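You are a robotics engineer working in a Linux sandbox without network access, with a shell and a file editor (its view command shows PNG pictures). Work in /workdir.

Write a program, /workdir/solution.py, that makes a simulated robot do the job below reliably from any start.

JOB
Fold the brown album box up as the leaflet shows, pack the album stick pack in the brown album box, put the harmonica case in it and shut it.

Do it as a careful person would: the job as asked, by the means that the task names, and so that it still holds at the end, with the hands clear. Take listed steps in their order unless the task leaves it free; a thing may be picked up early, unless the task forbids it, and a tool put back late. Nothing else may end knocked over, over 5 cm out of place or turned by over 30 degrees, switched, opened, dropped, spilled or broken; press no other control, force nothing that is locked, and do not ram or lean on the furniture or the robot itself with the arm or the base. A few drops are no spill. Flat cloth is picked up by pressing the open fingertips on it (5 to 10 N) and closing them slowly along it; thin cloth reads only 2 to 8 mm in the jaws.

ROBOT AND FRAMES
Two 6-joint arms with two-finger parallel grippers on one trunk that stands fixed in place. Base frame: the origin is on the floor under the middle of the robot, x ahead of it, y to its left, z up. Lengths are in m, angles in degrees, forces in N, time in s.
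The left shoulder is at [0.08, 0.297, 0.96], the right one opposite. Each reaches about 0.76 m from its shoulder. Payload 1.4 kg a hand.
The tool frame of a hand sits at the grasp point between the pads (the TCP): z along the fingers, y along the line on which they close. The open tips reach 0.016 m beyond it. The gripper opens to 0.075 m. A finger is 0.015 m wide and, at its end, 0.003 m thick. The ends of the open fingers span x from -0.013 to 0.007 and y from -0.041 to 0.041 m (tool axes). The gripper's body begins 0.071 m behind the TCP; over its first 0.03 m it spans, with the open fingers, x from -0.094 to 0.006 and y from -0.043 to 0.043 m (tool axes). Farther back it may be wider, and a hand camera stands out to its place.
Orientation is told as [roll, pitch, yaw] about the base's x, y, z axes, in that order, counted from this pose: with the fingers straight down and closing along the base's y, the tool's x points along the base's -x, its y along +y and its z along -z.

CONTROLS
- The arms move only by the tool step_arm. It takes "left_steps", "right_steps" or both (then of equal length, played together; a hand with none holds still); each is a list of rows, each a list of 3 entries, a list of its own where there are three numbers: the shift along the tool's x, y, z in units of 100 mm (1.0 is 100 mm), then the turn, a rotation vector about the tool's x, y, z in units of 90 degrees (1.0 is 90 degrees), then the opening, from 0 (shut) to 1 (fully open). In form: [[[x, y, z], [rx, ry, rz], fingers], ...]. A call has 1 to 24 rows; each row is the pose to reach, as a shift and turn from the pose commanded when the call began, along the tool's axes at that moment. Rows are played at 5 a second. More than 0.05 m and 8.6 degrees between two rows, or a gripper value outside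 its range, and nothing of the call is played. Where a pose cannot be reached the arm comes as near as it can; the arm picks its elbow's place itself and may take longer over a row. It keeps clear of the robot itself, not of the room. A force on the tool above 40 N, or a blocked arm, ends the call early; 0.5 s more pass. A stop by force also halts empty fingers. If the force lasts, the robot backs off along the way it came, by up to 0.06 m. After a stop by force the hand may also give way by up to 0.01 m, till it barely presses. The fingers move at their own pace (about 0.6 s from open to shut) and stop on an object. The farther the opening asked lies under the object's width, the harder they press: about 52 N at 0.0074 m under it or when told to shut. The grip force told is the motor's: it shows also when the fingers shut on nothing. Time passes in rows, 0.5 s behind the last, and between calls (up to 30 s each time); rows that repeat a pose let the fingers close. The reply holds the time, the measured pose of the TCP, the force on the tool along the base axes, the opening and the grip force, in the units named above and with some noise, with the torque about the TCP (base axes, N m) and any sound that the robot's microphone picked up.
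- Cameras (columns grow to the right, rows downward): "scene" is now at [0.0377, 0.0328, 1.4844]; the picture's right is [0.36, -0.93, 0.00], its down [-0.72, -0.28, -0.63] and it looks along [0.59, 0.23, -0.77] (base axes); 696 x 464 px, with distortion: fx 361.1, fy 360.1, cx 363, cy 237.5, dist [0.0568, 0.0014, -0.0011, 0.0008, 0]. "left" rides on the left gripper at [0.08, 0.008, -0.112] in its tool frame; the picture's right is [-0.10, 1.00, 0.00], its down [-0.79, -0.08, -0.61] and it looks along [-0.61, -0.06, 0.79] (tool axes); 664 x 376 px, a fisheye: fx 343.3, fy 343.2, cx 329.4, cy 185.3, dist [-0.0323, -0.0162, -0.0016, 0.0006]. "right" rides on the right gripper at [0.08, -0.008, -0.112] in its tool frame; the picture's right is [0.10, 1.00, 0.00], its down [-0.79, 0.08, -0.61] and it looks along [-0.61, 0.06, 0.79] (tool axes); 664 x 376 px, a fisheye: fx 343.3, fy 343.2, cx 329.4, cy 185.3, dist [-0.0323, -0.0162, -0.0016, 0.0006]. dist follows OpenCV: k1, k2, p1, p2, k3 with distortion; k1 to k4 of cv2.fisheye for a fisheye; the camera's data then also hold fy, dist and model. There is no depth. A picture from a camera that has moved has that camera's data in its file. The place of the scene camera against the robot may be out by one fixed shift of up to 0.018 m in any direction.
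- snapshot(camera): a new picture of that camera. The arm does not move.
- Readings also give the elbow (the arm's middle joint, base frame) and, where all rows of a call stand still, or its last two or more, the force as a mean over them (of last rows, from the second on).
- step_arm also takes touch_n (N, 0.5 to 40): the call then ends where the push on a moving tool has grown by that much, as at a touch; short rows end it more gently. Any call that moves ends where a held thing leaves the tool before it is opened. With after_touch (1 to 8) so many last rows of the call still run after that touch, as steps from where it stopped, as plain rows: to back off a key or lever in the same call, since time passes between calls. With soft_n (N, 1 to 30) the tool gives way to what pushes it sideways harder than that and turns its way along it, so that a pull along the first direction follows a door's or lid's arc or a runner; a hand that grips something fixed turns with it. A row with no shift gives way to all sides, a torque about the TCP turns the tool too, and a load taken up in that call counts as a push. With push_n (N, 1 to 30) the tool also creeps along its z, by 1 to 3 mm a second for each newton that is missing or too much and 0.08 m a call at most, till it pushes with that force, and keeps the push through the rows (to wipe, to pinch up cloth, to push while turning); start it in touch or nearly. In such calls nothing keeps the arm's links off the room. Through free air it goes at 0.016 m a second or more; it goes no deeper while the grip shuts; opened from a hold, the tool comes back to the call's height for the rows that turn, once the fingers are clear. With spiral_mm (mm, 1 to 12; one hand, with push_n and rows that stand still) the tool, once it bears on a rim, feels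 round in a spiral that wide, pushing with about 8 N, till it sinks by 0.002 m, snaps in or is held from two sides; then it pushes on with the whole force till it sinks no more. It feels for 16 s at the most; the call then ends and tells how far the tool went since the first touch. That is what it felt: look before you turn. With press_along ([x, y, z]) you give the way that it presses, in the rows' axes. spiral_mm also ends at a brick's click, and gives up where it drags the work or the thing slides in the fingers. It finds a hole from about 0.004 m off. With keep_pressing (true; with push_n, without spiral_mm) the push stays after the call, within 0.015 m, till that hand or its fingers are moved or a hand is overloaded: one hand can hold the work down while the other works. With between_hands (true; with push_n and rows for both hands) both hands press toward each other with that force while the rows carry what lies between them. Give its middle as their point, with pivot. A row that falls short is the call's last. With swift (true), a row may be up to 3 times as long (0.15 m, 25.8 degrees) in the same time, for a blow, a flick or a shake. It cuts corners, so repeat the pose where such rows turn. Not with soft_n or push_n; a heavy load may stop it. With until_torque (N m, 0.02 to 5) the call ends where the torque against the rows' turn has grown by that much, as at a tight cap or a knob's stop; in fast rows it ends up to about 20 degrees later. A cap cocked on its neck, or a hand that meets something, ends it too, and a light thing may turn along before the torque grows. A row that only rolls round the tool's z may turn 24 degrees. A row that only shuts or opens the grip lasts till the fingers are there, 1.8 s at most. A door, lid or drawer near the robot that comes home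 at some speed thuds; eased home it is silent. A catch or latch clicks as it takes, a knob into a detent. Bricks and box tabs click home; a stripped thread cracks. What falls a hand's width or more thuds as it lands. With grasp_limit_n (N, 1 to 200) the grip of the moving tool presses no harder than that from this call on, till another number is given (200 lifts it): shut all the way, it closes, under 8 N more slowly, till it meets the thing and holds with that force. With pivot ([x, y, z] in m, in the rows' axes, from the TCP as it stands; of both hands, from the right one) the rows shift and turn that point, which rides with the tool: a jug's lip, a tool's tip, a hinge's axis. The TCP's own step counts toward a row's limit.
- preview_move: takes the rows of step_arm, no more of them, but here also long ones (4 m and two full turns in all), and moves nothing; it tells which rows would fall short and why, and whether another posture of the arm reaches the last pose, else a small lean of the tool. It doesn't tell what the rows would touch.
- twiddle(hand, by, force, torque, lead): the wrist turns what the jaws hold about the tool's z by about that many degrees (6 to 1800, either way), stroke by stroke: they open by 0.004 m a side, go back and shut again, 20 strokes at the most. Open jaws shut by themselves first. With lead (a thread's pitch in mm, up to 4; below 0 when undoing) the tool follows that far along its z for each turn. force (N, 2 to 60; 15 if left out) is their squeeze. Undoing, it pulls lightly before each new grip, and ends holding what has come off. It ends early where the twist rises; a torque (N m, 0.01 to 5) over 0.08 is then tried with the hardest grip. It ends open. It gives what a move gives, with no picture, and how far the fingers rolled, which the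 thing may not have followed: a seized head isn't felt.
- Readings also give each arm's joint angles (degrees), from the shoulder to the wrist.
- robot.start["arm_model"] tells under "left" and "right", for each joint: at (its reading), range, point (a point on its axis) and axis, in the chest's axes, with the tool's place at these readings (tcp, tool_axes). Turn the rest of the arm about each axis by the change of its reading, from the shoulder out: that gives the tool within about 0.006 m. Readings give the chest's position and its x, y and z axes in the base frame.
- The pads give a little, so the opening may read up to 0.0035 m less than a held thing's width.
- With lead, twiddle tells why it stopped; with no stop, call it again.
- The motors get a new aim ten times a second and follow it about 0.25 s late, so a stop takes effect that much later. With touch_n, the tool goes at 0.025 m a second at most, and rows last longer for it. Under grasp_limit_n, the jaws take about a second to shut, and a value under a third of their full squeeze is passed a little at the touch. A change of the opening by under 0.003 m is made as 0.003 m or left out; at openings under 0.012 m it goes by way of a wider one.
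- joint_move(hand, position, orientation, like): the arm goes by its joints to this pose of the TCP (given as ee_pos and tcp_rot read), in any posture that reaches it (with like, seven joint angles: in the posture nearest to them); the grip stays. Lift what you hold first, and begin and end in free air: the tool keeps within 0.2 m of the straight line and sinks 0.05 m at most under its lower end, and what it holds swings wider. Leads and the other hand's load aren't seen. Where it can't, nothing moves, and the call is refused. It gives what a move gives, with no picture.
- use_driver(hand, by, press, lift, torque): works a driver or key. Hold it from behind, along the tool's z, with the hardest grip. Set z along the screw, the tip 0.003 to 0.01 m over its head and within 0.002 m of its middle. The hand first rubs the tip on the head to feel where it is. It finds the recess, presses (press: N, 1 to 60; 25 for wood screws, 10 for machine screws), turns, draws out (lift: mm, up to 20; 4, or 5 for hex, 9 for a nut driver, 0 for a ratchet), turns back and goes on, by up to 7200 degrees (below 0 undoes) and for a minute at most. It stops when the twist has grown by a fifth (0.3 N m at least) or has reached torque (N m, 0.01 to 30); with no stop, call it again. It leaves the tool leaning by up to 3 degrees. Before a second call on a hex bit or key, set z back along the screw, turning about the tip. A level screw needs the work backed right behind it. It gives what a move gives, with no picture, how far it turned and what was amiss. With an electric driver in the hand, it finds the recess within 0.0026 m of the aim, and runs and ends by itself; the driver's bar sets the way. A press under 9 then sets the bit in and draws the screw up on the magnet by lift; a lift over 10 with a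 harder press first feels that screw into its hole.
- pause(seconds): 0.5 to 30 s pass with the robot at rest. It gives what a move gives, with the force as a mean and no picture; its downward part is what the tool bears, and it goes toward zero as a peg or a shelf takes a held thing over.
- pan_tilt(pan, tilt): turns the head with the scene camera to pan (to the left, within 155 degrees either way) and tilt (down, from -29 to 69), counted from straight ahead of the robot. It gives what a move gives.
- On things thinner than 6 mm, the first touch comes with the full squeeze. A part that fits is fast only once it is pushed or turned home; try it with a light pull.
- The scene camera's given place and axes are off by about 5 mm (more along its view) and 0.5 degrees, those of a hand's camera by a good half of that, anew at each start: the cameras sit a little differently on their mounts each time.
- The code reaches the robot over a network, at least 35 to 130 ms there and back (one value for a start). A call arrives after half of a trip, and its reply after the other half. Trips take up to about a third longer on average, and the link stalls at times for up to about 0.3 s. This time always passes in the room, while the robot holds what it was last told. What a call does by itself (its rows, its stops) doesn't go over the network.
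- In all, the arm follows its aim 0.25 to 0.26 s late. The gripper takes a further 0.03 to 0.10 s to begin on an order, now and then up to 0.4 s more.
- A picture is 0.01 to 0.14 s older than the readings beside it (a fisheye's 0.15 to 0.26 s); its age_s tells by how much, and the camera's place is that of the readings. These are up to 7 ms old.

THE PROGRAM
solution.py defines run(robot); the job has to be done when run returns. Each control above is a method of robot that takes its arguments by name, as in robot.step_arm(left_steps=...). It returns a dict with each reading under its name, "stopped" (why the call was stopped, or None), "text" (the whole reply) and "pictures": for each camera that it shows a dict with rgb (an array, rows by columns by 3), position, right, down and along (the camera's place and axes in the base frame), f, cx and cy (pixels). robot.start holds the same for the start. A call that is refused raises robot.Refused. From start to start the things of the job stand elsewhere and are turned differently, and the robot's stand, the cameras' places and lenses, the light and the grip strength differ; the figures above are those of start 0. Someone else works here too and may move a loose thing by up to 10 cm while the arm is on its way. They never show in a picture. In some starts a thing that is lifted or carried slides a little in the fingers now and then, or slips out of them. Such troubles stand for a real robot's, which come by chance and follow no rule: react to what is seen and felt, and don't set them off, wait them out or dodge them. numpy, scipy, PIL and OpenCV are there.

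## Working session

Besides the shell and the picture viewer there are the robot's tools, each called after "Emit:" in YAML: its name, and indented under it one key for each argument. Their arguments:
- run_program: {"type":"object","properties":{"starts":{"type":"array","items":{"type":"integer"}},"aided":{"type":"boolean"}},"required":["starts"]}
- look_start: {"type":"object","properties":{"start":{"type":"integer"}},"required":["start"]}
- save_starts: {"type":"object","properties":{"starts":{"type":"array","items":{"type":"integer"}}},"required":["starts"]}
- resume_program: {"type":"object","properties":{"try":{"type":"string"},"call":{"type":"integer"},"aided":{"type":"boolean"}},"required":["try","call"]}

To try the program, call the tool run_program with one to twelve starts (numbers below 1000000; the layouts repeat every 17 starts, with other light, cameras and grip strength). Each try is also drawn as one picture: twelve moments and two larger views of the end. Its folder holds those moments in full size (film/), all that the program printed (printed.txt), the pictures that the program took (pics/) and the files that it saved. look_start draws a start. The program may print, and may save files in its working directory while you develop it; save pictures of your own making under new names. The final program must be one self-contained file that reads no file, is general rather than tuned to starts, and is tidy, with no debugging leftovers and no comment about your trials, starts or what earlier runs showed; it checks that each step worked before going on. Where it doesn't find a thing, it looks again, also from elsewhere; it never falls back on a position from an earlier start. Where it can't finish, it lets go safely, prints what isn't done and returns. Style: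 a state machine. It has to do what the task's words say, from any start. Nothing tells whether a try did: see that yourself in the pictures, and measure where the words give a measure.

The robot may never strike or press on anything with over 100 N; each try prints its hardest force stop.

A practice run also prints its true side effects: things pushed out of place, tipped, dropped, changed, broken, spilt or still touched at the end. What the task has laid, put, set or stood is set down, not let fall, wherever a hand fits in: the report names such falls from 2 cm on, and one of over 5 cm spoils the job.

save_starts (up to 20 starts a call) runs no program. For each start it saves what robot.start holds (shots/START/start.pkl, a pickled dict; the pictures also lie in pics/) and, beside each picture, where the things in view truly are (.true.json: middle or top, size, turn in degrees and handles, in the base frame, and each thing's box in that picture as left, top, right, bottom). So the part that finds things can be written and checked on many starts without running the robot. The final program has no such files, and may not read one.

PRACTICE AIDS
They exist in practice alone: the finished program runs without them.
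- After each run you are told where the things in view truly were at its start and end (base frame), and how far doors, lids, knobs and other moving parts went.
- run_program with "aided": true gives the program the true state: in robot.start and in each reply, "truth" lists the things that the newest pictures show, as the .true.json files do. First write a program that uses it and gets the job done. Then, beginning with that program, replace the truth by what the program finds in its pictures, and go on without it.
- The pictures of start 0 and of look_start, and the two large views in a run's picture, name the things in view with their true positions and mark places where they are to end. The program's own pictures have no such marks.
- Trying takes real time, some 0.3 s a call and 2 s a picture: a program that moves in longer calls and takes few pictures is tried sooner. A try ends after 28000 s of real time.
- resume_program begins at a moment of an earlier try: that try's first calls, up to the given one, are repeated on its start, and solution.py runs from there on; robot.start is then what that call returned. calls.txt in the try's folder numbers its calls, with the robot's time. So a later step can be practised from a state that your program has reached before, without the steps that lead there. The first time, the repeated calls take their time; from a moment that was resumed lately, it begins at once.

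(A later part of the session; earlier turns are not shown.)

```bash
cd /workdir/dev; N=95 ./last | cut -c1-170 | sed 's/ g3[0-9]//' | grep -v snapshot | tail -n +18
```

```text
486 sweep L B(-1,64) A(-1,64) th-46 w0 back=90.5 beR=90 lid=17.8
487 sweep L B(-15,121) A(-15,121) th-46 w0 back=87.9 flap=53.1 lid=18.2
488 sweep L B(-33,116) A(-33,116) th-46 w0 back=90.5 flap=53.1 lid=27.5
489 sweep L B(-40,107) A(-40,107) th-47 w0 back=90.5 flap=53.1 lid=35.8
490 sweep L B(-43,93) A(-43,93) th-47 w0 back=90.5 flap=53.1 lid=46.3
491 sweep L B(-42,91) A(-42,91) th-35 w0 back=90.5 flap=53.1 lid=47.2
492 sweep L B(-38,88) A(25,47) th-34 w75 back=90.5 flap=53.1 lid=46.2
493 settle L B(-42,82) A(6,34) th-45 w68 back=90.5 flap=53.1 lid=52.2
494 settle L B(-45,78) A(3,29) th-45 w68 back=90.5 flap=53.1 lid=58.6
495 settle L B(-46,77) A(2,29) th-45 w68 back=90.5 flap=53.1 lid=59.5
496 settle L B(-46,76) A(3,28) th-45 w68 back=90.5 flap=53.1 lid=61.2
497 lid R (-30,-144,94) w0 back=90.5 flap=53.1 lid=61.7
== tuck 0 call 497 t=1036 back=90 beL=91 beR=90 flap=53 front=89 feL=90 feR=90 inner=93 lid=62 sL=90 sR=89 top=86 wL=94 wR=94
498 LOOK r ok 0.74 dbox[-11.2   1.2   0.5] back=88/90 lid=64/62 flap=50/53 sR=93/89
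499 tuck L (-6,62,55) w68 back=90.5 flap=53.0 lid=61.8
500 tuck L (-7,62,56) w68 back=90.5 flap=53.0 lid=60.6
501 bend R B(-47,162) A(-15,140) th-35 w40 back=90.5 flap=53.0 lid=60.5
502 bend R B(-32,133) A(0,110) th-35 w40 back=90.5 flap=53.4 lid=61.8
503 lead L (-9,61,61) w68 R B(-36,114) A(-3,92) th-35 w40 back=90.1 flap=66.8 lid=66.4
504 lead L (-9,60,60) w68 R B(-41,112) A(-9,89) th-36 w40 back=89.6 flap=82.3 lid=66.1
505 lead L (-9,60,61) w68 R B(-49,106) A(-17,83) th-36 w40 back=89.2 flap=98.7 lid=67.2
506 lead L (-9,61,60) w68 R B(-49,104) A(-17,81) th-36 w40 back=89.2 flap=96.6 lid=68.1
507 LOOK r ok 1.00 dbox[-17.6   1.   -0.1] lid=68/68 flap=95/97 sR=92/89
508 lead L (-4,57,60) w68 R B(-44,104) A(-12,81) th-36 w40 back=87.6 flap=96.5 lid=70.0 box(470,55,28)
509 lead L (-4,57,60) w68 R B(-45,94) A(-13,71) th-35 w40 back=87.3 flap=100.4 lid=73.4
510 lead L (-4,57,60) w68 R B(-45,91) A(-12,68) th-35 w40 back=87.2 flap=101.2 lid=74.9
511 lead L (-4,57,60) w68 g2 R B(-46,78) A(-13,55) th-35 w40 back=86.9 flap=103.7 lid=79.7
512 lead L (-5,59,60) w68 R B(-41,77) A(-8,54) th-34 w40 back=86.5 flap=93.2 lid=81.8
513 lead L (-2,61,59) w68 R B(-20,81) A(12,58) th-35 w40 back=86.4 flap=91.9 lid=81.8 box(471,53,28)
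514 press R B(-18,44) A(15,22) th-34 w40 back=87.6 flap=84.7 lid=94.9
515 pause back=87.6 flap=84.8 lid=94.9
516 press R B(62,91) A(62,91) th-45 w0 back=87.6 flap=84.8 lid=94.9
517 LOOK r ok 0.93 dbox[-11.8   1.3   0.1] back=89/88 lid=91/95 beR=92/89 flap=52/85 wR=95/93 sR=92/90
517 LOOK r ok 0.93 dbox[-12.2   0.2   0. ] back=88/88 lid=92/95 beR=92/89 flap=50/85 wR=95/93 sR=92/90
518 leave L B(91,109) A(144,56) th-45 w75 back=87.6 flap=84.8 lid=94.9
519 let_go L (-10,204,87) w75 back=87.6 flap=84.8 lid=94.9
520 let_go L (-9,204,102) w75 back=87.6 flap=84.8 lid=94.9
521 let_go R (-28,-143,93) w20 back=87.6 flap=84.8 lid=94.9
522 let_go R (-28,-145,99) w20 back=87.6 flap=84.8 lid=94.9
523 travel L w75 flap=84.8 lid=94.9
== check 0 call 524 t=1085 back=88 beL=89 beR=89 flap=85 front=89 feL=90 feR=90 inner=93 lid=95 sL=90 sR=90 top=86 wL=93 wR=93
526 LOOK s ok 0.98 dbox[-11.5   0.1  -0.1] back=87/88 lid=93/95 beR=92/89 flap=50/85 wR=95/93
526 LOOK s ok 0.95 dbox[-11.4  -0.3  -0.2] back=83/88 lid=94/95 beR=92/89 flap=95/85 wR=95/93 sR=92/90
526 LOOK s ok 0.84 dbox[-11.2  -0.6  -0.1] back=81/88 lid=81/95 beR=92/89 flap=95/85 wR=95/93 sR=92/90
526 LOOK s ok 0.55 dbox[-12.4   2.5  -0.1] back=27/88 lid=57/95 beR=92/89 flap=15/85 wR=95/93 front=84/89 top=82/86
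526 LOOK s ok 0.74 dbox[-11.1  -1.   -0.2] back=81/88 lid=28/95 beR=92/89 flap=15/85 wR=95/93
526 LOOK s ok 0.56 dbox[-12.4   2.5  -0.1] back=36/88 lid=30/95 beR=92/89 flap=95/85 wR=95/93 front=84/89 top=82/86
526 LOOK s FAIL 0.50 dbox[-11.6   0.4   0.1] back=5/88 lid=15/95 beR=92/89 flap=55/85 wR=95/93 sR=92/90
END t=1096 back=88 beL=89 beR=89 flap=85 front=89 feL=90 feR=90 inner=93 lid=95 sL=90 sR=90 top=86 wL=93 wR=93
```

```bash
cd /workdir/dev; ls ../runs/072_start0/film | tail -4; python3 -c "
import cv2
i=cv2.imread('/workdir/runs/072_start0/film.png'); print(i.shape); h=i.shape[0]; c=i[int(h*0.55):]; cv2.imwrite('/tmp/m.png',cv2.resize(c,None,fx=1100/c.shape[1],fy=1100/c.shape[1]))"
```

```text
08_1096s.png
09_1096s.png
10_1096s.png
11_1096s.png
(1000, 1280, 3)
```

View /tmp/m.png

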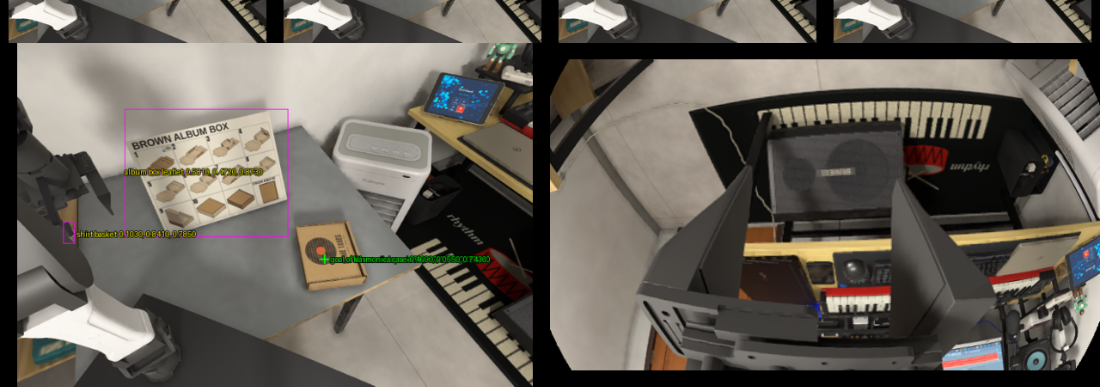

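```bash
cd /workdir/dev; grep -n "^OPT" dbg.py; cat last; ./mk.sh
```

```text
6:OPT = dict(stop=None, mirror=False, save=True)
#!/bin/bash
# last [grep -E pattern]: logs of the newest run number
cd /workdir/runs; n=${R:-$(ls -d [0-9]* | tail -1 | cut -d_ -f1)}
for d in ${n}_*; do echo "#### $d"; grep -vE '^[0-9]+ travel [LR] w[0-9]+( g[0-9]+)?$' $d/log.txt | sed -n "/${FROM:-.}/,\$p" | grep -E "${1:-.}" | cut -c1-${W:-150} | head -${N:-200}; done
```

Emit:
run_program:
  starts: [2,4,6,9,10,13]
  aided: true

```text
start 2: the program ran to its end; ended at 563 s after 265 calls; force stops 0; side effects: none; picture: runs/073_start2/film.png
truly, at the start (base frame, m): brown album box middle [0.349, 0.063, 0.741], turned 42.0 degrees; album stick pack middle [0.506, -0.15, 0.749], turned 166.0 degrees; brown album box inside top [0.348, 0.064, 0.743], turned 42.0 degrees; harmonica case middle [0.6, -0.013, 0.751], turned 167.0 degrees; brown album box back wall middle [0.278, 0.142, 0.741], turned to -0.0 degrees (shut 90.0, open 0.0); brown album box left front ear middle [0.331, -0.098, 0.741], turned to -0.0 degrees (shut 90.0, open 0.0); brown album box right side middle [0.439, 0.144, 0.741], turned to 0.0 degrees (shut 90.0, open 0.0); brown album box left side middle [0.259, -0.018, 0.741], turned to 0.0 degrees (shut 90.0, open 0.0); brown album box right back ear middle [0.368, 0.222, 0.741], turned to 0.0 degrees (shut 90.0, open 0.0); brown album box left back ear middle [0.188, 0.06, 0.741], turned to 0.0 degrees (shut 90.0, open 0.0); brown album box front wall middle [0.42, -0.016, 0.741], turned to -0.0 degrees (shut 90.0, open 0.0); brown album box inner wall middle [0.457, -0.057, 0.741], turned to 0.0 degrees (shut 90.0, open 0.0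); brown album box lid middle [0.21, 0.217, 0.741], turned to 0.0 degrees (shut 90.0, open 0.0); brown album box wall top middle [0.439, -0.037, 0.741], turned to -0.0 degrees (shut 90.0, open 0.0); brown album box right front ear middle [0.511, 0.064, 0.741], turned to -0.0 degrees (shut 90.0, open 0.0); brown album box right lid wing middle [0.29, 0.293, 0.741], turned to 0.0 degrees (shut 90.0, open 0.0)
truly, at the end (base frame, m): brown album box middle [0.378, 0.06, 0.741], turned 22.0 degrees; album stick pack middle [0.502, -0.066, 0.749], turned 161.0 degrees; brown album box inside top [0.378, 0.062, 0.743], turned 22.0 degrees; harmonica case middle [0.601, -0.013, 0.751], turned 166.0 degrees; brown album box wall top middle [0.408, -0.012, 0.791], turned to 84.2 degrees (shut 90.0, open 0.0); brown album box front wall middle [0.41, -0.015, 0.766], turned to 89.4 degrees (shut 90.0, open 0.0); brown album box inner wall middle [0.407, -0.009, 0.767], turned to 94.9 degrees (shut 90.0, open 0.0); brown album box right front ear middle [0.471, 0.014, 0.766], turned to 89.6 degrees (shut 90.0, open 0.0); brown album box left front ear middle [0.346, -0.038, 0.766], turned to 89.6 degrees (shut 90.0, open 0.0); brown album box left side middle [0.289, 0.023, 0.766], turned to 89.1 degrees (shut 90.0, open 0.0); brown album box left back ear middle [0.284, 0.107, 0.766], turned to 88.7 degrees (shut 90.0, open 0.0); brown album box right side middle [0.468, 0.097, 0.766], turned to 89.1 degrees (shut 90.0, open 0.0); brown album box back wall middle [0.338, 0.158, 0.745], turned to 8.6 degrees (shut 90.0, open 0.0); brown album box right back ear middle [0.413, 0.159, 0.766], turned to 89.7 degrees (shut 90.0, open 0.0); brown album box left lid wing middle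 [0.196, 0.212, 0.759], turned to 1.4 degrees (shut 90.0, open 0.0); brown album box lid middle [0.3, 0.251, 0.758], turned to -1.7 degrees (shut 90.0, open 0.0)
truly, parts that move: brown album box back wall turns from 90 (shut) to 0 (open) degrees: -0 at the start, -0.3 to 29.6 on the way, 8.6 at the end; brown album box left front ear turns from 90 (shut) to 0 (open) degrees: -0 at the start, -13.6 to 146.4 on the way, 89.6 at the end; brown album box right side turns from 90 (shut) to 0 (open) degrees: 0 at the start, 0 to 143 on the way, 89.1 at the end; brown album box left side turns from 90 (shut) to 0 (open) degrees: 0 at the start, 0 to 142.6 on the way, 89.1 at the end; brown album box right back ear turns from 90 (shut) to 0 (open) degrees: 0 at the start, -14.6 to 157.3 on the way, 89.7 at the end; brown album box left back ear turns from 90 (shut) to 0 (open) degrees: 0 at the start, -13.8 to 156 on the way, 88.7 at the end; brown album box front wall turns from 90 (shut) to 0 (open) degrees: -0 at the start, -0 to 90.9 on the way, 89.4 at the end; brown album box inner wall turns from 90 (shut) to 0 (open) degrees: 0 at the start, 0 to 109.1 on the way, 94.9 at the end

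start 4: the program ran to its end; ended at 532 s after 262 calls; force stops 1, the hardest at 40 N; side effects: none; picture: runs/073_start4/film.png
truly, at the start (base frame, m): brown album box middle [0.345, 0.139, 0.741], turned 53.0 degrees; album stick pack middle [0.515, -0.06, 0.749], turned 87.0 degrees; brown album box inside top [0.344, 0.14, 0.743], turned 53.0 degrees; harmonica case middle [0.607, -0.002, 0.751], turned -37.0 degrees; brown album box back wall middle [0.261, 0.204, 0.741], turned to -0.0 degrees (shut 90.0, open 0.0); brown album box right back ear middle [0.334, 0.299, 0.741], turned to 0.0 degrees (shut 90.0, open 0.0); brown album box right side middle [0.419, 0.235, 0.741], turned to 0.0 degrees (shut 90.0, open 0.0); album box leaflet middle [0.495, 0.389, 0.873], turned -45.0 degrees; brown album box lid middle [0.18, 0.265, 0.741], turned to 0.0 degrees (shut 90.0, open 0.0); brown album box right lid wing middle [0.245, 0.355, 0.741], turned to 0.0 degrees (shut 90.0, open 0.0); brown album box front wall middle [0.429, 0.075, 0.741], turned to -0.0 degrees (shut 90.0, open 0.0); brown album box left back ear middle [0.187, 0.107, 0.741], turned to 0.0 degrees (shut 90.0, open 0.0); brown album box right front ear middle [0.504, 0.17, 0.741], turned to -0.0 degrees (shut 90.0, open 0.0); brown album box left side middle [0.271, 0.043, 0.741], turned to 0.0 degrees (shut 90.0, open 0.0); brown album box wall top middle [0.451, 0.058, 0.741], turned to -0.0 degrees (shut 90.0, open 0.0); brown album box left lid wing middle [0.11, 0.179, 0.741], turned to 0.0 degrees (shut 90.0, open 0.0)
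truly, at the end (base frame, m): brown album box middle [0.326, 0.127, 0.742], turned 35.0 degrees; album stick pack middle [0.515, -0.06, 0.749], turned 87.0 degrees; brown album box inside top [0.325, 0.129, 0.743], turned 35.0 degrees; harmonica case middle [0.607, -0.002, 0.751], turned -37.0 degrees; brown album box lid flap middle [0.151, 0.376, 0.749], turned to 0.1 degrees (shut 90.0, open 0.0); brown album box right lid wing middle [0.296, 0.363, 0.745], turned to 0.2 degrees (shut 90.0, open 0.0); brown album box lid middle [0.207, 0.297, 0.745], turned to 2.8 degrees (shut 90.0, open 0.0); album box leaflet middle [0.495, 0.389, 0.873], turned -45.0 degrees; teal band t-shirt middle [0.041, 0.775, 0.776], its own corners (two of the hem, then the upper outer ends) [[-0.018, 0.828, 0.745], [0.039, 0.783, 0.745], [0.007, 0.671, 0.745], [0.057, 0.868, 0.745]], the middle of its top edge [0.084, 0.699, 0.749], 21% lying open; shirt basket middle [0.033, 0.771, 0.785], turned -135.0 degrees; brown album box right back ear middle [0.339, 0.233, 0.769], turned to 89.5 degrees (shut 90.0, open 0.0); brown album box left lid wing middle [0.114, 0.236, 0.745], turned to 0.1 degrees (shut 90.0, open 0.0); brown album box back wall middle [0.265, 0.214, 0.742], turned to -0.4 degrees (shut 90.0, open 0.0)
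truly, parts that move: brown album box back wall turns from 90 (shut) to 0 (open) degrees: -0 at the start, -1.9 to 2.6 on the way, -0.4 at the end; brown album box right back ear turns from 90 (shut) to 0 (open) degrees: 0 at the start, -13.3 to 157.3 on the way, 89.5 at the end; brown album box right side turns from 90 (shut) to 0 (open) degrees: 0 at the start, 0 to 141 on the way, 83.9 at the end; brown album box lid turns from 90 (shut) to 0 (open) degrees: 0 at the start, -0.3 to 16.8 on the way, 2.8 at the end; brown album box right lid wing turns from 90 (shut) to 0 (open) degrees: 0 at the start, -0.3 to 0.6 on the way, 0.2 at the end; brown album box front wall turns from 90 (shut) to 0 (open) degrees: -0 at the start, -0 to 4.4 on the way, 0.2 at the end; brown album box left back ear turns from 90 (shut) to 0 (open) degrees: 0 at the start, -14.7 to 0.4 on the way, 0.2 at the end; brown album box right front ear turns from 90 (shut) to 0 (open) degrees: -0 at the start, -13.3 to 146.1 on the way, 70.1 at the end
Stopped, as the front wall's tabs are not home. Not done: roll the front wall over the ears and lock it; pack the items; draw an item nearer; fold the lid's wings and flap; bring the lid over; tuck the flap in and press the lid shut; make sure that the lid stays shut.

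start 6: the program ran to its end; ended at 437 s after 238 calls; force stops 0; side effects: none; picture: runs/073_start6/film.png
truly, at the start (base frame, m): brown album box middle [0.461, 0.149, 0.741], turned -7.0 degrees; album stick pack middle [0.399, -0.164, 0.749], turned -86.0 degrees; brown album box inside top [0.461, 0.151, 0.743], turned -7.0 degrees; harmonica case middle [0.554, -0.102, 0.751], turned -162.0 degrees; brown album box left lid wing middle [0.376, 0.371, 0.741], turned to 0.0 degrees (shut 90.0, open 0.0); brown album box left back ear middle [0.353, 0.269, 0.741], turned to 0.0 degrees (shut 90.0, open 0.0); brown album box lid flap middle [0.497, 0.451, 0.741], turned to 0.0 degrees (shut 90.0, open 0.0); brown album box lid middle [0.486, 0.355, 0.741], turned to 0.0 degrees (shut 90.0, open 0.0); brown album box back wall middle [0.474, 0.255, 0.741], turned to -0.0 degrees (shut 90.0, open 0.0); brown album box left side middle [0.341, 0.164, 0.741], turned to 0.0 degrees (shut 90.0, open 0.0)
truly, at the end (base frame, m): brown album box middle [0.387, 0.207, 0.741], turned -3.0 degrees; album stick pack middle [0.399, -0.164, 0.749], turned -86.0 degrees; brown album box inside top [0.387, 0.209, 0.743], turned -3.0 degrees; harmonica case middle [0.554, -0.102, 0.751], turned -162.0 degrees; brown album box left lid wing middle [0.287, 0.423, 0.742], turned to 0.1 degrees (shut 90.0, open 0.0); brown album box left back ear middle [0.293, 0.318, 0.766], turned to -0.3 degrees (shut 90.0, open 0.0); brown album box lid flap middle [0.403, 0.511, 0.742], turned to 0.0 degrees (shut 90.0, open 0.0); brown album box lid middle [0.398, 0.414, 0.741], turned to -0.0 degrees (shut 90.0, open 0.0); brown album box back wall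 middle [0.393, 0.313, 0.741], turned to 0.0 degrees (shut 90.0, open 0.0); brown album box left side middle [0.288, 0.212, 0.766], turned to 82.0 degrees (shut 90.0, open 0.0); brown album box right lid wing middle [0.509, 0.412, 0.742], turned to 0.2 degrees (shut 90.0, open 0.0)
truly, parts that move: brown album box left lid wing turns from 90 (shut) to 0 (open) degrees: 0 at the start, 0 to 0.2 on the way, 0.1 at the end; brown album box left back ear turns from 90 (shut) to 0 (open) degrees: 0 at the start, -6.7 to 0.2 on the way, -0.3 at the end; brown album box lid flap turns from 90 (shut) to 0 (open) degrees: 0 at the start, 0 to 0 on the way, 0 at the end; brown album box lid turns from 90 (shut) to 0 (open) degrees: 0 at the start, -0.2 to 0.2 on the way, -0 at the end; brown album box back wall turns from 90 (shut) to 0 (open) degrees: -0 at the start, -0.2 to 0.2 on the way, 0 at the end; brown album box left side turns from 90 (shut) to 0 (open) degrees: 0 at the start, 0 to 138.9 on the way, 82 at the end; brown album box left front ear turns from 90 (shut) to 0 (open) degrees: -0 at the start, -6.6 to -0 on the way, -0.3 at the end; brown album box front wall turns from 90 (shut) to 0 (open) degrees: -0 at the start, -0 to 0.3 on the way, 0.1 at the end
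Stopped, as it did not come right in several tries. Not done: fold the sides up; turn the ears in; roll the front wall over the ears and lock it; pack the items; draw an item nearer; fold the lid's wings and flap; bring the lid over; tuck the flap in and press the lid shut; make sure that the lid stays shut.

start 9: the program ran to its end; ended at 1184 s after 592 calls; force stops 0; side effects: none; picture: runs/073_start9/film.png
truly, at the start (base frame, m): brown album box middle [0.468, 0.118, 0.741], turned 30.0 degrees; album stick pack middle [0.681, -0.094, 0.749], turned 44.0 degrees; brown album box inside top [0.468, 0.12, 0.743], turned 30.0 degrees; harmonica case middle [0.688, 0.019, 0.751], turned -131.0 degrees; brown album box left back ear middle [0.311, 0.148, 0.741], turned to 0.0 degrees (shut 90.0, open 0.0); brown album box back wall middle [0.415, 0.21, 0.741], turned to -0.0 degrees (shut 90.0, open 0.0); brown album box left lid wing middle [0.266, 0.244, 0.741], turned to 0.0 degrees (shut 90.0, open 0.0); brown album box lid middle [0.363, 0.297, 0.741], turned to 0.0 degrees (shut 90.0, open 0.0); brown album box left side middle [0.364, 0.057, 0.741], turned to 0.0 degrees (shut 90.0, open 0.0); brown album box lid flap middle [0.315, 0.38, 0.741], turned to 0.0 degrees (shut 90.0, open 0.0); brown album box right back ear middle [0.519, 0.271, 0.741], turned to 0.0 degrees (shut 90.0, open 0.0); brown album box right lid wing middle [0.457, 0.356, 0.741], turned to 0.0 degrees (shut 90.0, open 0.0); brown album box right side middle [0.573, 0.18, 0.741], turned to 0.0 degrees (shut 90.0, open 0.0); brown album box left front ear middle [0.418, -0.036, 0.741], turned to -0.0 degrees (shut 90.0, open 0.0); brown album box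 front wall middle [0.522, 0.027, 0.741], turned to -0.0 degrees (shut 90.0, open 0.0); brown album box wall top middle [0.536, 0.003, 0.741], turned to -0.0 degrees (shut 90.0, open 0.0)
truly, at the end (base frame, m): brown album box middle [0.483, 0.04, 0.741], turned 27.0 degrees; album stick pack middle [0.443, 0.027, 0.752], turned 119.0 degrees; brown album box inside top [0.483, 0.041, 0.743], turned 27.0 degrees; harmonica case middle [0.513, 0.067, 0.754], turned 118.0 degrees; teal band t-shirt middle [0.183, 0.775, 0.776], its own corners (two of the hem, then the upper outer ends) [[0.124, 0.828, 0.745], [0.18, 0.783, 0.745], [0.148, 0.671, 0.745], [0.198, 0.868, 0.745]], the middle of its top edge [0.226, 0.699, 0.749], 21% lying open; shirt basket middle [0.174, 0.771, 0.785], turned -135.0 degrees
truly, parts that move: brown album box left back ear turns from 90 (shut) to 0 (open) degrees: 0 at the start, -8.2 to 153.5 on the way, 89.4 at the end; brown album box back wall turns from 90 (shut) to 0 (open) degrees: -0 at the start, -0.4 to 90.5 on the way, 87.6 at the end; brown album box left lid wing turns from 90 (shut) to 0 (open) degrees: 0 at the start, 0 to 158.2 on the way, 93 at the end; brown album box lid turns from 90 (shut) to 0 (open) degrees: 0 at the start, -3.6 to 94.9 on the way, 94.9 at the end; brown album box left side turns from 90 (shut) to 0 (open) degrees: 0 at the start, 0 to 138.5 on the way, 89.7 at the end; brown album box lid flap turns from 90 (shut) to 0 (open) degrees: 0 at the start, 0 to 109.9 on the way, 84.8 at the end; brown album box right back ear turns from 90 (shut) to 0 (open) degrees: 0 at the start, -4.4 to 155.2 on the way, 89.4 at the end; brown album box right lid wing turns from 90 (shut) to 0 (open) degrees: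 0 at the start, 0 to 161 on the way, 94.2 at the end
The box is folded, packed and shut.

start 10: the program ran to its end; ended at 731 s after 351 calls; force stops 1, the hardest at 40 N; side effects: none; picture: runs/073_start10/film.png
truly, at the start (base frame, m): brown album box middle [0.396, 0.147, 0.741], turned 2.0 degrees; album stick pack middle [0.41, -0.117, 0.749], turned -62.0 degrees; brown album box inside top [0.396, 0.149, 0.743], turned 2.0 degrees; harmonica case middle [0.539, -0.065, 0.751], turned 98.0 degrees; brown album box back wall middle [0.393, 0.253, 0.741], turned to -0.0 degrees (shut 90.0, open 0.0); brown album box left side middle [0.275, 0.144, 0.741], turned to 0.0 degrees (shut 90.0, open 0.0); brown album box left back ear middle [0.272, 0.249, 0.741], turned to 0.0 degrees (shut 90.0, open 0.0); brown album box front wall middle [0.399, 0.041, 0.741], turned to -0.0 degrees (shut 90.0, open 0.0); brown album box lid middle [0.39, 0.354, 0.741], turned to 0.0 degrees (shut 90.0, open 0.0); brown album box left front ear middle [0.278, 0.036, 0.741], turned to -0.0 degrees (shut 90.0, open 0.0); brown album box left lid wing middle [0.279, 0.354, 0.741], turned to 0.0 degrees (shut 90.0, open 0.0); brown album box right side middle [0.517, 0.15, 0.741], turned to 0.0 degrees (shut 90.0, open 0.0); brown album box right back ear middle [0.514, 0.256, 0.741], turned to 0.0 degrees (shut 90.0, open 0.0); brown album box wall top middle [0.4, 0.013, 0.741], turned to -0.0 degrees (shut 90.0, open 0.0); brown album box inner wall middle [0.401, -0.015, 0.741], turned to 0.0 degrees (shut 90.0, open 0.0); brown album box right lid wing middle [0.501, 0.36, 0.741], turned to 0.0 degrees (shut 90.0, open 0.0)
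truly, at the end (base frame, m): brown album box middle [0.39, 0.218, 0.741], turned 25.0 degrees; album stick pack middle [0.41, -0.117, 0.749], turned -62.0 degrees; brown album box inside top [0.389, 0.219, 0.743], turned 25.0 degrees; harmonica case middle [0.539, -0.065, 0.751], turned 98.0 degrees; brown album box lid flap middle [0.262, 0.491, 0.774], turned to 0.1 degrees (shut 90.0, open 0.0); brown album box lid middle [0.302, 0.404, 0.76], turned to -0.8 degrees (shut 90.0, open 0.0); brown album box left lid wing middle [0.201, 0.36, 0.761], turned to 0.3 degrees (shut 90.0, open 0.0); brown album box right lid wing middle [0.402, 0.454, 0.761], turned to 1.3 degrees (shut 90.0, open 0.0); brown album box back wall middle [0.345, 0.314, 0.745], turned to 9.0 degrees (shut 90.0, open 0.0); brown album box left back ear middle [0.287, 0.259, 0.771], turned to 85.2 degrees (shut 90.0, open 0.0); brown album box right back ear middle [0.421, 0.322, 0.769], turned to 84.8 degrees (shut 90.0, open 0.0); desk mat middle [0.194, -0.844, 0.751], turned 180.0 degrees; brown album box left side middle [0.297, 0.175, 0.766], turned to 77.1 degrees (shut 90.0, open 0.0)
truly, parts that move: brown album box back wall turns from 90 (shut) to 0 (open) degrees: -0 at the start, -0.7 to 27.8 on the way, 9 at the end; brown album box left side turns from 90 (shut) to 0 (open) degrees: 0 at the start, 0 to 138 on the way, 77.1 at the end; brown album box left back ear turns from 90 (shut) to 0 (open) degrees: 0 at the start, -5.4 to 152.5 on the way, 85.2 at the end; brown album box front wall turns from 90 (shut) to 0 (open) degrees: -0 at the start, -0 to 2.5 on the way, 0 at the end; brown album box lid turns from 90 (shut) to 0 (open) degrees: 0 at the start, -0.8 to 3.1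 on the way, -0.8 at the end; brown album box left front ear turns from 90 (shut) to 0 (open) degrees: -0 at the start, -5.4 to 146.1 on the way, 57.5 at the end; brown album box left lid wing turns from 90 (shut) to 0 (open) degrees: 0 at the start, 0 to 0.4 on the way, 0.3 at the end; brown album box right side turns from 90 (shut) to 0 (open) degrees: 0 at the start, 0 to 139.1 on the way, 82.8 at the end
Stopped, as the front wall's tabs are not home. Not done: roll the front wall over the ears and lock it; pack the items; draw an item nearer; fold the lid's wings and flap; bring the lid over; tuck the flap in and press the lid shut; make sure that the lid stays shut.

start 13: the program ran to its end; ended at 897 s after 458 calls; force stops 1, the hardest at 40 N; side effects: merch box on the floor; album stick on the floor; harmonica case on the floor; merch box flap is still touched; picture: runs/073_start13/film.png
truly, at the start (base frame, m): brown album box middle [0.414, 0.234, 0.741], turned 37.0 degrees; album stick pack middle [0.547, 0.004, 0.749], turned 61.0 degrees; brown album box inside top [0.413, 0.235, 0.743], turned 37.0 degrees; harmonica case middle [0.652, 0.072, 0.751], turned -22.0 degrees; brown album box back wall middle [0.35, 0.318, 0.741], turned to -0.0 degrees (shut 90.0, open 0.0); brown album box left back ear middle [0.254, 0.244, 0.741], turned to 0.0 degrees (shut 90.0, open 0.0); brown album box left side middle [0.318, 0.16, 0.741], turned to 0.0 degrees (shut 90.0, open 0.0); brown album box lid middle [0.289, 0.399, 0.741], turned to 0.0 degrees (shut 90.0, open 0.0); brown album box left lid wing middle [0.199, 0.334, 0.741], turned to 0.0 degrees (shut 90.0, open 0.0); brown album box right back ear middle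 [0.446, 0.391, 0.741], turned to 0.0 degrees (shut 90.0, open 0.0); brown album box right side middle [0.511, 0.307, 0.741], turned to 0.0 degrees (shut 90.0, open 0.0); brown album box right lid wing middle [0.375, 0.468, 0.741], turned to 0.0 degrees (shut 90.0, open 0.0); brown album box front wall middle [0.479, 0.149, 0.741], turned to -0.0 degrees (shut 90.0, open 0.0); brown album box left front ear middle [0.383, 0.075, 0.741], turned to -0.0 degrees (shut 90.0, open 0.0); brown album box lid flap middle [0.23, 0.475, 0.741], turned to 0.0 degrees (shut 90.0, open 0.0); brown album box wall top middle [0.496, 0.127, 0.741], turned to -0.0 degrees (shut 90.0, open 0.0)
truly, at the end (base frame, m): brown album box middle [0.413, -0.185, 0.012], turned 77.0 degrees; album stick pack middle [0.629, -0.243, 0.009], turned 8.0 degrees; brown album box inside top [0.411, -0.185, 0.013], turned 77.0 degrees; harmonica case middle [0.736, -0.204, 0.011], turned 146.0 degrees; album box leaflet middle [0.569, 0.461, 0.873], turned -46.0 degrees; teal band t-shirt middle [0.112, 0.846, 0.776], its own corners (two of the hem, then the upper outer ends) [[0.053, 0.899, 0.745], [0.109, 0.853, 0.745], [0.077, 0.741, 0.745], [0.127, 0.939, 0.745]], the middle of its top edge [0.155, 0.77, 0.749], 21% lying open; shirt basket middle [0.103, 0.841, 0.785], turned -135.0 degrees
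truly, parts that move: brown album box back wall turns from 90 (shut) to 0 (open) degrees: -0 at the start, -9.9 to 26.9 on the way, -9.8 at the end; brown album box left back ear turns from 90 (shut) to 0 (open) degrees: 0 at the start, -9.8 to 153 on the way, 85.9 at the end; brown album box left side turns from 90 (shut) to 0 (open) degrees: 0 at the start, 0 to 140.7 on the way, 89.4 at the end; brown album box lid turns from 90 (shut) to 0 (open) degrees: 0 at the start, -11.1 to 5.5 on the way, -10 at the end; brown album box left lid wing turns from 90 (shut) to 0 (open) degrees: 0 at the start, 0 to 158.8 on the way, 79.3 at the end; brown album box right back ear turns from 90 (shut) to 0 (open) degrees: 0 at the start, -9.2 to 156.8 on the way, 89.3 at the end; brown album box right side turns from 90 (shut) to 0 (open) degrees: 0 at the start, 0 to 140.4 on the way, 88.9 at the end; brown album box right lid wing turns from 90 (shut) to 0 (open) degrees: 0 at the start, 0 to 160.4 on the way, 94.4 at the end
Stopped, as the box is not found as it should be. Not done: make sure that the lid stays shut.
```

```bash
cd /workdir/runs; tail -12 073_start2/log.txt | cut -c1-200; for s in 2 4 6 9 10 13; do echo "## $s"; grep -E '^== ' 073_start$s/log.txt | awk '{printf "%s:%s(%s) ", $2,$5,$6}' | sed 's/t=//g'; echo; done
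```

```text
== pack 1 call 256 t=556 
257 travel L w75 !left hand OOR: row 3 (row 3: the arm would meet the other arm; short by 0.007 m and 1.0 degrees)
ROOM [('r', 'album stick pack', 0, 5)] '25') [380.   60.7  22.1]
258 travel R w74 !right hand OOR: row 1 (row 1: the arm would meet the other arm; short by 0.012 m and 8.0 degrees)
259 LOOK r ok 0.98 dbox[ 1.2  2.  -0.1]
260 travel R w74 !right hand OOR: row 1 (row 1: the arm would meet the other arm; short by 0.045 m and 3.0 degrees)
261 ITEM album r [503.2 -64.6] -19 true [502. -66. 749.] 161
262 take R (16,-227,77) w74 !right hand OOR: row 1 (row 1: the arm would meet the other arm; short by 0.012 m and 1.0 degrees)
263 take R (16,-227,77) w68 !right hand OOR: row 1 (row 1: the arm would meet the other arm; short by 0.021 m and 1.0 degrees)
264 take R (16,-227,77) w52 !right hand OOR: row 1 (row 1: the arm would meet the other arm; short by 0.021 m and 1.0 degrees)
265 carry R (16,-226,78) w36 !right hand OOR: row 1 (row 1: the arm would meet the other arm; short by 0.022 m and 2.0 degrees)
EXIT
## 2
survey:0(0) calibrate:5(9) sides:22(46) sides:35(72) sides:45(90) sides:55(114) sides:65(137) sides:87(180) sides:98(203) sides:111(223) sides:121(247) sides:131(270) ears:131(270) ears:143(306) ears:165(364) ears:188(425) ears:201(465) front:201(465) ears:244(538) pack:244(538) pack:256(556) 
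## 4
survey:0(0) calibrate:5(8) sides:22(45) sides:35(66) sides:46(84) sides:57(103) sides:67(120) sides:77(144) sides:87(167) sides:100(188) sides:111(206) sides:126(229) sides:136(253) sides:146(276) ears:146(276) ears:158(313) ears:180(374) ears:192(413) front:192(413) 
## 6
survey:0(0) calibrate:5(8) sides:22(44) sides:35(68) sides:46(86) sides:58(105) sides:68(129) sides:78(154) sides:88(178) sides:112(225) sides:123(244) sides:134(262) sides:145(280) sides:156(299) sides:167(318) sides:178(336) sides:189(354) sides:200(373) sides:211(391) sides:222(410) 
## 9
survey:0(0) calibrate:5(8) sides:22(44) sides:35(65) sides:46(84) sides:58(103) sides:68(127) sides:78(150) sides:91(171) sides:102(189) sides:113(213) sides:125(233) sides:135(256) sides:145(279) sides:155(302) ears:155(302) ears:167(337) ears:188(393) ears:196(416) ears:207(447) ears:218(480) front:218(480) ears:269(570) pack:269(570) fetch:269(570) pack:280(593) pack:300(633) fetch:300(633) pack:310(657) pack:326(685) wings:326(685) wings:338(706) wings:350(726) wings:375(780) wings:386(799) wings:397(818) wings:408(837) wings:419(856) wings:431(876) wings:456(926) wings:467(946) wings:478(964) wings:491(988) wings:503(1007) wings:516(1036) wings:538(1077) lid:538(1077) tuck:563(1124) check:590(1174) 
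## 10
survey:0(0) calibrate:5(8) sides:22(45) sides:35(67) sides:46(86) sides:57(105) sides:69(125) sides:79(148) sides:89(173) sides:112(216) sides:125(247) sides:139(273) sides:152(298) sides:164(317) sides:174(341) sides:184(364) sides:194(388) ears:194(388) ears:205(418) ears:218(453) ears:229(487) ears:246(520) ears:257(552) ears:268(584) front:268(584) 
## 13
survey:0(0) calibrate:5(7) sides:22(44) sides:35(65) sides:46(84) sides:59(104) sides:69(127) sides:79(152) sides:101(188) sides:111(205) sides:121(228) sides:131(252) ears:131(252) ears:152(298) ears:164(335) ears:172(358) ears:192(405) ears:203(437) front:203(437) ears:256(529) pack:256(529) pack:272(556) pack:292(593) wings:292(593) wings:313(630) wings:335(666) wings:346(685) wings:358(704) wings:371(727) wings:382(745) wings:395(774) wings:417(815) lid:417(815) tuck:442(860) check:452(878) 
```

```bash
cd /workdir/runs; sed -n '/^== ears 5 call 244\|^== pack 0/,$p' 073_start2/log.txt | cut -c1-230 | head -24; cat 073_start2/printed.txt | tail -12
```

```text
== ears 5 call 244 t=538 
== pack 0 call 244 t=538 back=9 beL=89 beR=90 front=89 feL=90 feR=90 inner=95 lid=-2 sL=89 sR=89 top=84
245 travel L w75 !left hand OOR: row 1 (row 1: the arm would meet the other arm; short by 0.016 m and 0.0 degrees)
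ROOM [('r', 'album stick pack', 0, 5)] '25') [379.   61.2  22.2]
246 travel R w75 !right hand OOR: row 1 (row 1: the arm would meet the other arm; short by 0.011 m and 4.0 degrees)
247 LOOK r ok 0.94 dbox[ 1.8  0.8 -0.6]
248 travel R w75
249 ITEM album r [ 506.9 -149.5] -14 true [ 506. -150.  749.] 166
250 take R (39,-241,8) w69
251 take R (39,-242,7) w53
252 take R (38,-243,4) w0 g31
253 release R (38,-242,3) w64
254 release R (40,-243,80) w64
255 travel R w74
256 ITEM album r [503.8 -66.6] -19 true [502. -66. 749.] 161
== pack 1 call 256 t=556 
257 travel L w75 !left hand OOR: row 3 (row 3: the arm would meet the other arm; short by 0.007 m and 1.0 degrees)
ROOM [('r', 'album stick pack', 0, 5)] '25') [380.   60.7  22.1]
258 travel R w74 !right hand OOR: row 1 (row 1: the arm would meet the other arm; short by 0.012 m and 8.0 degrees)
259 LOOK r ok 0.98 dbox[ 1.2  2.  -0.1]
260 travel R w74 !right hand OOR: row 1 (row 1: the arm would meet the other arm; short by 0.045 m and 3.0 degrees)
261 ITEM album r [503.2 -64.6] -19 true [502. -66. 749.] 161
262 take R (16,-227,77) w74 !right hand OOR: row 1 (row 1: the arm would meet the other arm; short by 0.012 m and 1.0 degrees)
263 take R (16,-227,77) w68 !right hand OOR: row 1 (row 1: the arm would meet the other arm; short by 0.021 m and 1.0 degrees)
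```

```bash
cd /workdir/dev; cat src/60_plan.py
```

```text
# ---------------------------------------------------------------- where the box must lie and how the hands get there

def hand_balls(p, R, width):
    """Middles and radii of balls that fill the hand at one or many poses; the first two are its fingertips."""
    w = width / 2
    balls = np.array([(x, s * y, z, r) for x, y, z, r in (
        (0, w + 0.002, 0.009, 0.007), (-0.035, w + 0.004, -0.03, 0.012), (-0.07, 0.025, -0.09, 0.03),
        (-0.015, 0.025, -0.09, 0.028)) for s in (1, -1)] + [(0.08, 0, -0.12, 0.032), (-0.044, 0, -0.17, 0.05)])
    return p[..., None, :] + balls[:, :3] @ np.swapaxes(R, -1, -2), balls[:, 3]


def turned(points, angles):
    """The points, turned about the vertical by each of the angles."""
    c, s = (f(angles).reshape(-1, *[1] * (points.ndim - 1)) for f in (cos, sin))
    x, y, z = np.moveaxis(points, -1, 0)
    return np.stack([c * x - s * y, s * x + c * y, z + 0 * c], -1)


class Site:
    """The table, the leaflet that stands on it and the robot's own platform."""

    AMPLE = 25      # mm or degrees of room, more than which is no better

    def __init__(self, table, leaflet):
        self.table, self.leaflet = table, leaflet

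    def clearance(self, points):
        x, y, z = np.moveaxis(self.leaflet.local(points), -1, 0)
        leaflet = np.max([0.451 * z - 0.892 * x, 0.976 * (x - 0.193) + 0.217 * z, abs(y) - 0.21, z - 0.265], 0)
        return np.minimum(leaflet, np.maximum(points[..., 0] - PLATFORM[1][0], points[..., 2] - PLATFORM[1][2]))

    def inside_edge(self, points):
        return (TABLE_SIZE / 2 - abs(self.table.local(points)[..., :2])).min(-1)

    def footing(self, boxes):
        """How far the box's base is from the table's edge at each of these places."""
        base = turned(rectangle(2 * HALF_X, 2 * HALF_Y) / 1000, boxes[:, 2]) + boxes[:, None] * (0.001, 0.001, 0)
        return self.inside_edge(base).min(1)

    def room(self, hand, poses, boxes=((0, 0, 0),)):
        """The least room that an arm has at these poses, when they are turned and shifted by each of `boxes`."""
        boxes = np.array(boxes, float)
        shift, least = boxes[:, None] * (0.001, 0.001, 0), self.AMPLE
        for pose in poses:
            sent = [pose.tcp, pose.tcp + pose.push / 250] if np.linalg.norm(pose.push) > 5 else [pose.tcp]
            p = turned(np.array(sent), boxes[:, 2]) + shift
            R = np.swapaxes(turned(pose.R.T, boxes[:, 2]), 1, 2)[:, None].repeat(len(sent), 1)
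            middles, radii = hand_balls(p, R, pose.width)
            clear = self.clearance(middles[:, 0]) - radii
            if len(sent) > 1:
                clear = np.minimum(clear, np.maximum(*(middles[:, 1] - PLATFORM[1])[..., ::2].T).T - radii + 0.01)
            if pose.push[2] < 0:
                clear[:, :2] = np.minimum(clear[:, :2], self.inside_edge(middles[:, 0, :2]))
            least = np.minimum(least, np.minimum(joint_room(hand, p, R).min(1), clear.min(1) * 1000))
        return least


class Role:
    """A hand's part in a step, with all the ways in which it can be played."""

    def __init__(self, hands, kind, *choices):
        frames = CARD.frames((0, 0, 0), {"side L": 88, "side R": 88})
        self.strokes = {((hand, way),): kind(frames, *way) for hand, way in product(hands, product(*choices))}
        self.chart = None

    def ratings(self, site, boxes):
        """For each cast of hands and ways, how well it goes with the box lying at each of these places."""
        rated = {}
        for cast, stroke in self.strokes.items():
            room = site.room(cast[0][0], stroke.outline, boxes)
            rated[cast] = room - stroke.cost * np.clip(room / 20, 0, 0.7)
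        return rated

    def best(self, site, boxes):
        """The rating and the cast that do best with the box at all of these places."""
        return max(((rating.min(), cast) for cast, rating in self.ratings(site, boxes).items()), key=lambda r: r[0])


class Duet(Role):
    """Two roles that are played together, by ways in which the hands keep clear of each other."""

    WRIST = np.array([(-0.043, 0, -0.1), (-0.044, 0, -0.17)]), np.array([0.055, 0.078])     # what the robot keeps apart

    def __init__(self, first, second):
        self.roles, self.chart = (first, second), None
        count = len(next(iter(first.strokes.values())).duet)        # the first may join in for the last poses only
        gaps = [self.gaps(*([[balls(pose) for pose in stroke.duet[-count:]] for stroke in role.strokes.values()]
                            for role in self.roles)) for balls in (self.hand, self.wrist)]
        self.room = dict(zip(product(first.strokes, second.strokes), np.minimum(*gaps).ravel()))

    @staticmethod
    def hand(pose):
        return np.c_[hand_balls(pose.tcp, pose.R, pose.width)]

    def wrist(self, pose):
        return np.c_[pose.tcp + pose.push / 400 + self.WRIST[0] @ pose.R.T, self.WRIST[1]]

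    @staticmethod
    def gaps(first, second):
        a, b = np.array(first)[:, None, :, :, None], np.array(second)[None, :, :, None]
        return (np.linalg.norm((a - b)[..., :3], axis=-1) - (a + b)[..., 3]).min((2, 3, 4)) * 1000

    def ratings(self, site, boxes):
        first, second = (role.ratings(site, boxes) for role in self.roles)
        return {a + b: np.minimum(np.minimum(first[a], second[b]), room) + (first[a] + second[b]).clip(0) / 40
                for (a, b), room in self.room.items() if room > 5}


class Relay(Role):
    """Two duets in a row, through which the second hand keeps to its way."""

    def __init__(self, first, then, throughout):
        self.duets, self.chart = (Duet(first, throughout), Duet(then, throughout)), None

    def ratings(self, site, boxes):
        first, then = (duet.ratings(site, boxes) for duet in self.duets)
        sequels = {}
        for (_, kept), rating in then.items():
            sequels[kept] = np.maximum(sequels.get(kept, rating), rating)
        return {cast: np.minimum(rating, sequels[cast[1]]) + (rating + sequels[cast[1]]).clip(0) / 80
                for cast, rating in first.items() if cast[1] in sequels}

    def sequel(self, site, box, kept):
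        """The best way for the first hand's second role."""
        rated = self.duets[1].ratings(site, [box])
        return max((cast for cast in rated if cast[1] == kept), key=lambda cast: rated[cast].min())[0][1]


class Planner:
    """Chooses places for the box from which as many steps as possible can be done."""

    def __init__(self, site, box):
        self.site = site
        boxes = np.array(list(product(np.arange(280, 620, 20.0), np.arange(-120, 320, 20.0),
                                      box[2] + np.arange(-54, 55, 6))))
        self.boxes = boxes[self.fit(boxes, CARD.frames((0, 0, 0), dict.fromkeys(CREASES[:3] + ["side L", "side R"], 90)),
                                    []) > 0]

    def fit(self, boxes, frames, items):
        """How far the card is, in mm, from the things on the table and from tipping off it."""
        chart, corners = Chart((0, 0), 0.45, 0.003), np.vstack(CARD.slabs(frames))
        apart = cv2.distanceTransform(1 - chart.fill(CARD.slabs(frames)).astype(np.uint8), cv2.DIST_L2, 5) * chart.cell
        foot = [(x, y, 0) for x in (0, 0.06, 0.12, 0.19) for y in np.linspace(-0.21, 0.21, 15)]
        things = np.vstack([self.site.leaflet.world(foot)] + [item.corners()[::2] for item in items])
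        shift = boxes[:, None] * (0.001, 0.001, 0)
        local = np.einsum("nki,nji->nkj", things - shift, turned(np.eye(3), boxes[:, 2]))
        clear = sample(apart, local[..., :2] / chart.cell + chart.count).min(1)
        nearest = (turned(corners, boxes[:, 2]) + shift)[..., 0].min(1) - 0.05
        return np.min([clear, self.site.footing(boxes), nearest], 0) * 1000

    def chart(self, role):
        if role.chart is None:
            role.chart = np.max(list(role.ratings(self.site, self.boxes).values()), 0)
        return role.chart

    def route(self, steps, box, angles, items):
        """A way to slide the box to the place that is best for these steps, and how well the first goes there."""
        frames, scale = CARD.frames((0, 0, 0), angles), (1, 1, 3.3)
        fit = self.fit(self.boxes, frames, items)
        least = min(self.fit(np.array([box]), frames, items)[0] - 2, 4)

        def line(a, b):
            return np.linspace(a, b, 2 + int(np.linalg.norm((b - a) * scale) / 20))

        def is_free(a, b):
            return self.fit(line(a, b), frames, items).min() >= least

        free = fit > 6
        boxes, value = np.vstack([self.boxes[free], box]), 0
        apart = cdist(boxes * scale, boxes * scale).astype(np.float32)
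        for step in steps[::-1]:
            rating = self.chart(step)[free]
            worth = np.interp(rating, (0, 8, 18), (-150, -8, 0)) + value
            value = np.maximum(worth, (worth - 15 - apart[:-1, :-1] / 15).max(1, initial=-1e6))
        links = np.where(apart < 36, apart + 0.01, 0)
        links[-1] = links[:, -1] = 0
        for i in np.argsort(apart[-1, :-1])[:30]:
            links[-1, i] = (apart[-1, i] + 0.01) * is_free(box, boxes[i])
        lengths, before = dijkstra(csr_matrix(links), indices=len(boxes) - 1, return_predecessors=True)
        worth = worth + np.minimum(fit[free], 24) / 4 - lengths[:-1] / 15
        if not np.isfinite(worth).any():
            return [box], -1
        chain = [np.argmax(worth)]
        while before[chain[-1]] >= 0:
            chain.append(before[chain[-1]])
        promised, way = rating[chain[0]], [box]
        while len(chain) > 1:
            k = next((k for k, i in enumerate(chain[:-1]) if is_free(way[-1], boxes[i])), len(chain) - 2)
            way, chain = way + list(line(way[-1], boxes[chain[k]])[1:]), chain[:k + 1]
        return way, promised
```

```bash
cd /workdir/runs; sed -n '/^23[4-9] /,/^245 /p' 073_start2/log.txt | cut -c1-250; cd ../dev; python3 mont.py 073_start2 3 0.5 2>&1 | tail -1; ls ../runs/073_start2/film
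```

```text
234 leave L (-99,35,81) w28
235 travel L w0 g43 !left hand OOR: row 4 (row 4: the arm would meet the other arm; short by 0.016 m and 8.0 degrees)
236 lock L (-72,-70,58) w0 g43 box(381,57,23)
237 lock L (-76,-68,47) w0 g42
238 lock R B(0,1) A(9,1) th1 w9 g21 inner=96 top=84 !heard: click, click
239 lock L (-76,-68,48) w0 g43 !left hand OOR: row 7 (row 7: the arm would meet the other arm; short by 0.017 m and 1.0 degrees)
240 lock R B(-13,2) A(15,2) th1 w28 box(379,62,23)
241 lock R B(-14,71) A(14,72) th1 w28
242 travel L w75 box(378,60,22) !left hand OOR: row 2 (row 2: the arm would meet the other arm; short by 0.026 m and 0.0 degrees)
243 travel R w75
244 LOOK r ok 0.92 dbox[ 0.8  1.3 -0.4] back=7/9 front=90/89
== ears 5 call 244 t=538 
== pack 0 call 244 t=538 back=9 beL=89 beR=90 front=89 feL=90 feR=90 inner=95 lid=-2 sL=89 sR=89 top=84
245 travel L w75 !left hand OOR: row 1 (row 1: the arm would meet the other arm; short by 0.016 m and 0.0 degrees)
ValueError: max() iterable argument is empty
00_0s.png
01_23s.png
02_49s.png
03_75s.png
04_102s.png
05_133s.png
06_179s.png
07_231s.png
08_293s.png
09_371s.png
10_465s.png
11_563s.png
```

```bash
cd /workdir/runs; grep -n "^ROOM" 073_start2/log.txt | tail -4; grep -E "^(235|239|242|245)\b" 073_start2/calls.txt | cut -c1-200; cd ../dev; python3 - <<'E'
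import cv2
a=cv2.imread('/workdir/runs/073_start2/film/11_563s.png'); print(a.shape); cv2.imwrite('/tmp/m.png',a)
E
```

```text
223:ROOM [('l', 'back ear R', 1, 0)] '12') [375.8  58.2  21.3]
236:ROOM [('l', 'side L', 28, -1, 20), ('r', -35, -1, 15)] '8') [375.1  56.8  21.6]
283:ROOM [('r', 'album stick pack', 0, 5)] '25') [379.   61.2  22.2]
297:ROOM [('r', 'album stick pack', 0, 5)] '25') [380.   60.7  22.1]
235 524.2 s step_arm
239 532.3 s step_arm
242 536.5 s step_arm
245 539.6 s step_arm
(400, 640, 3)
```

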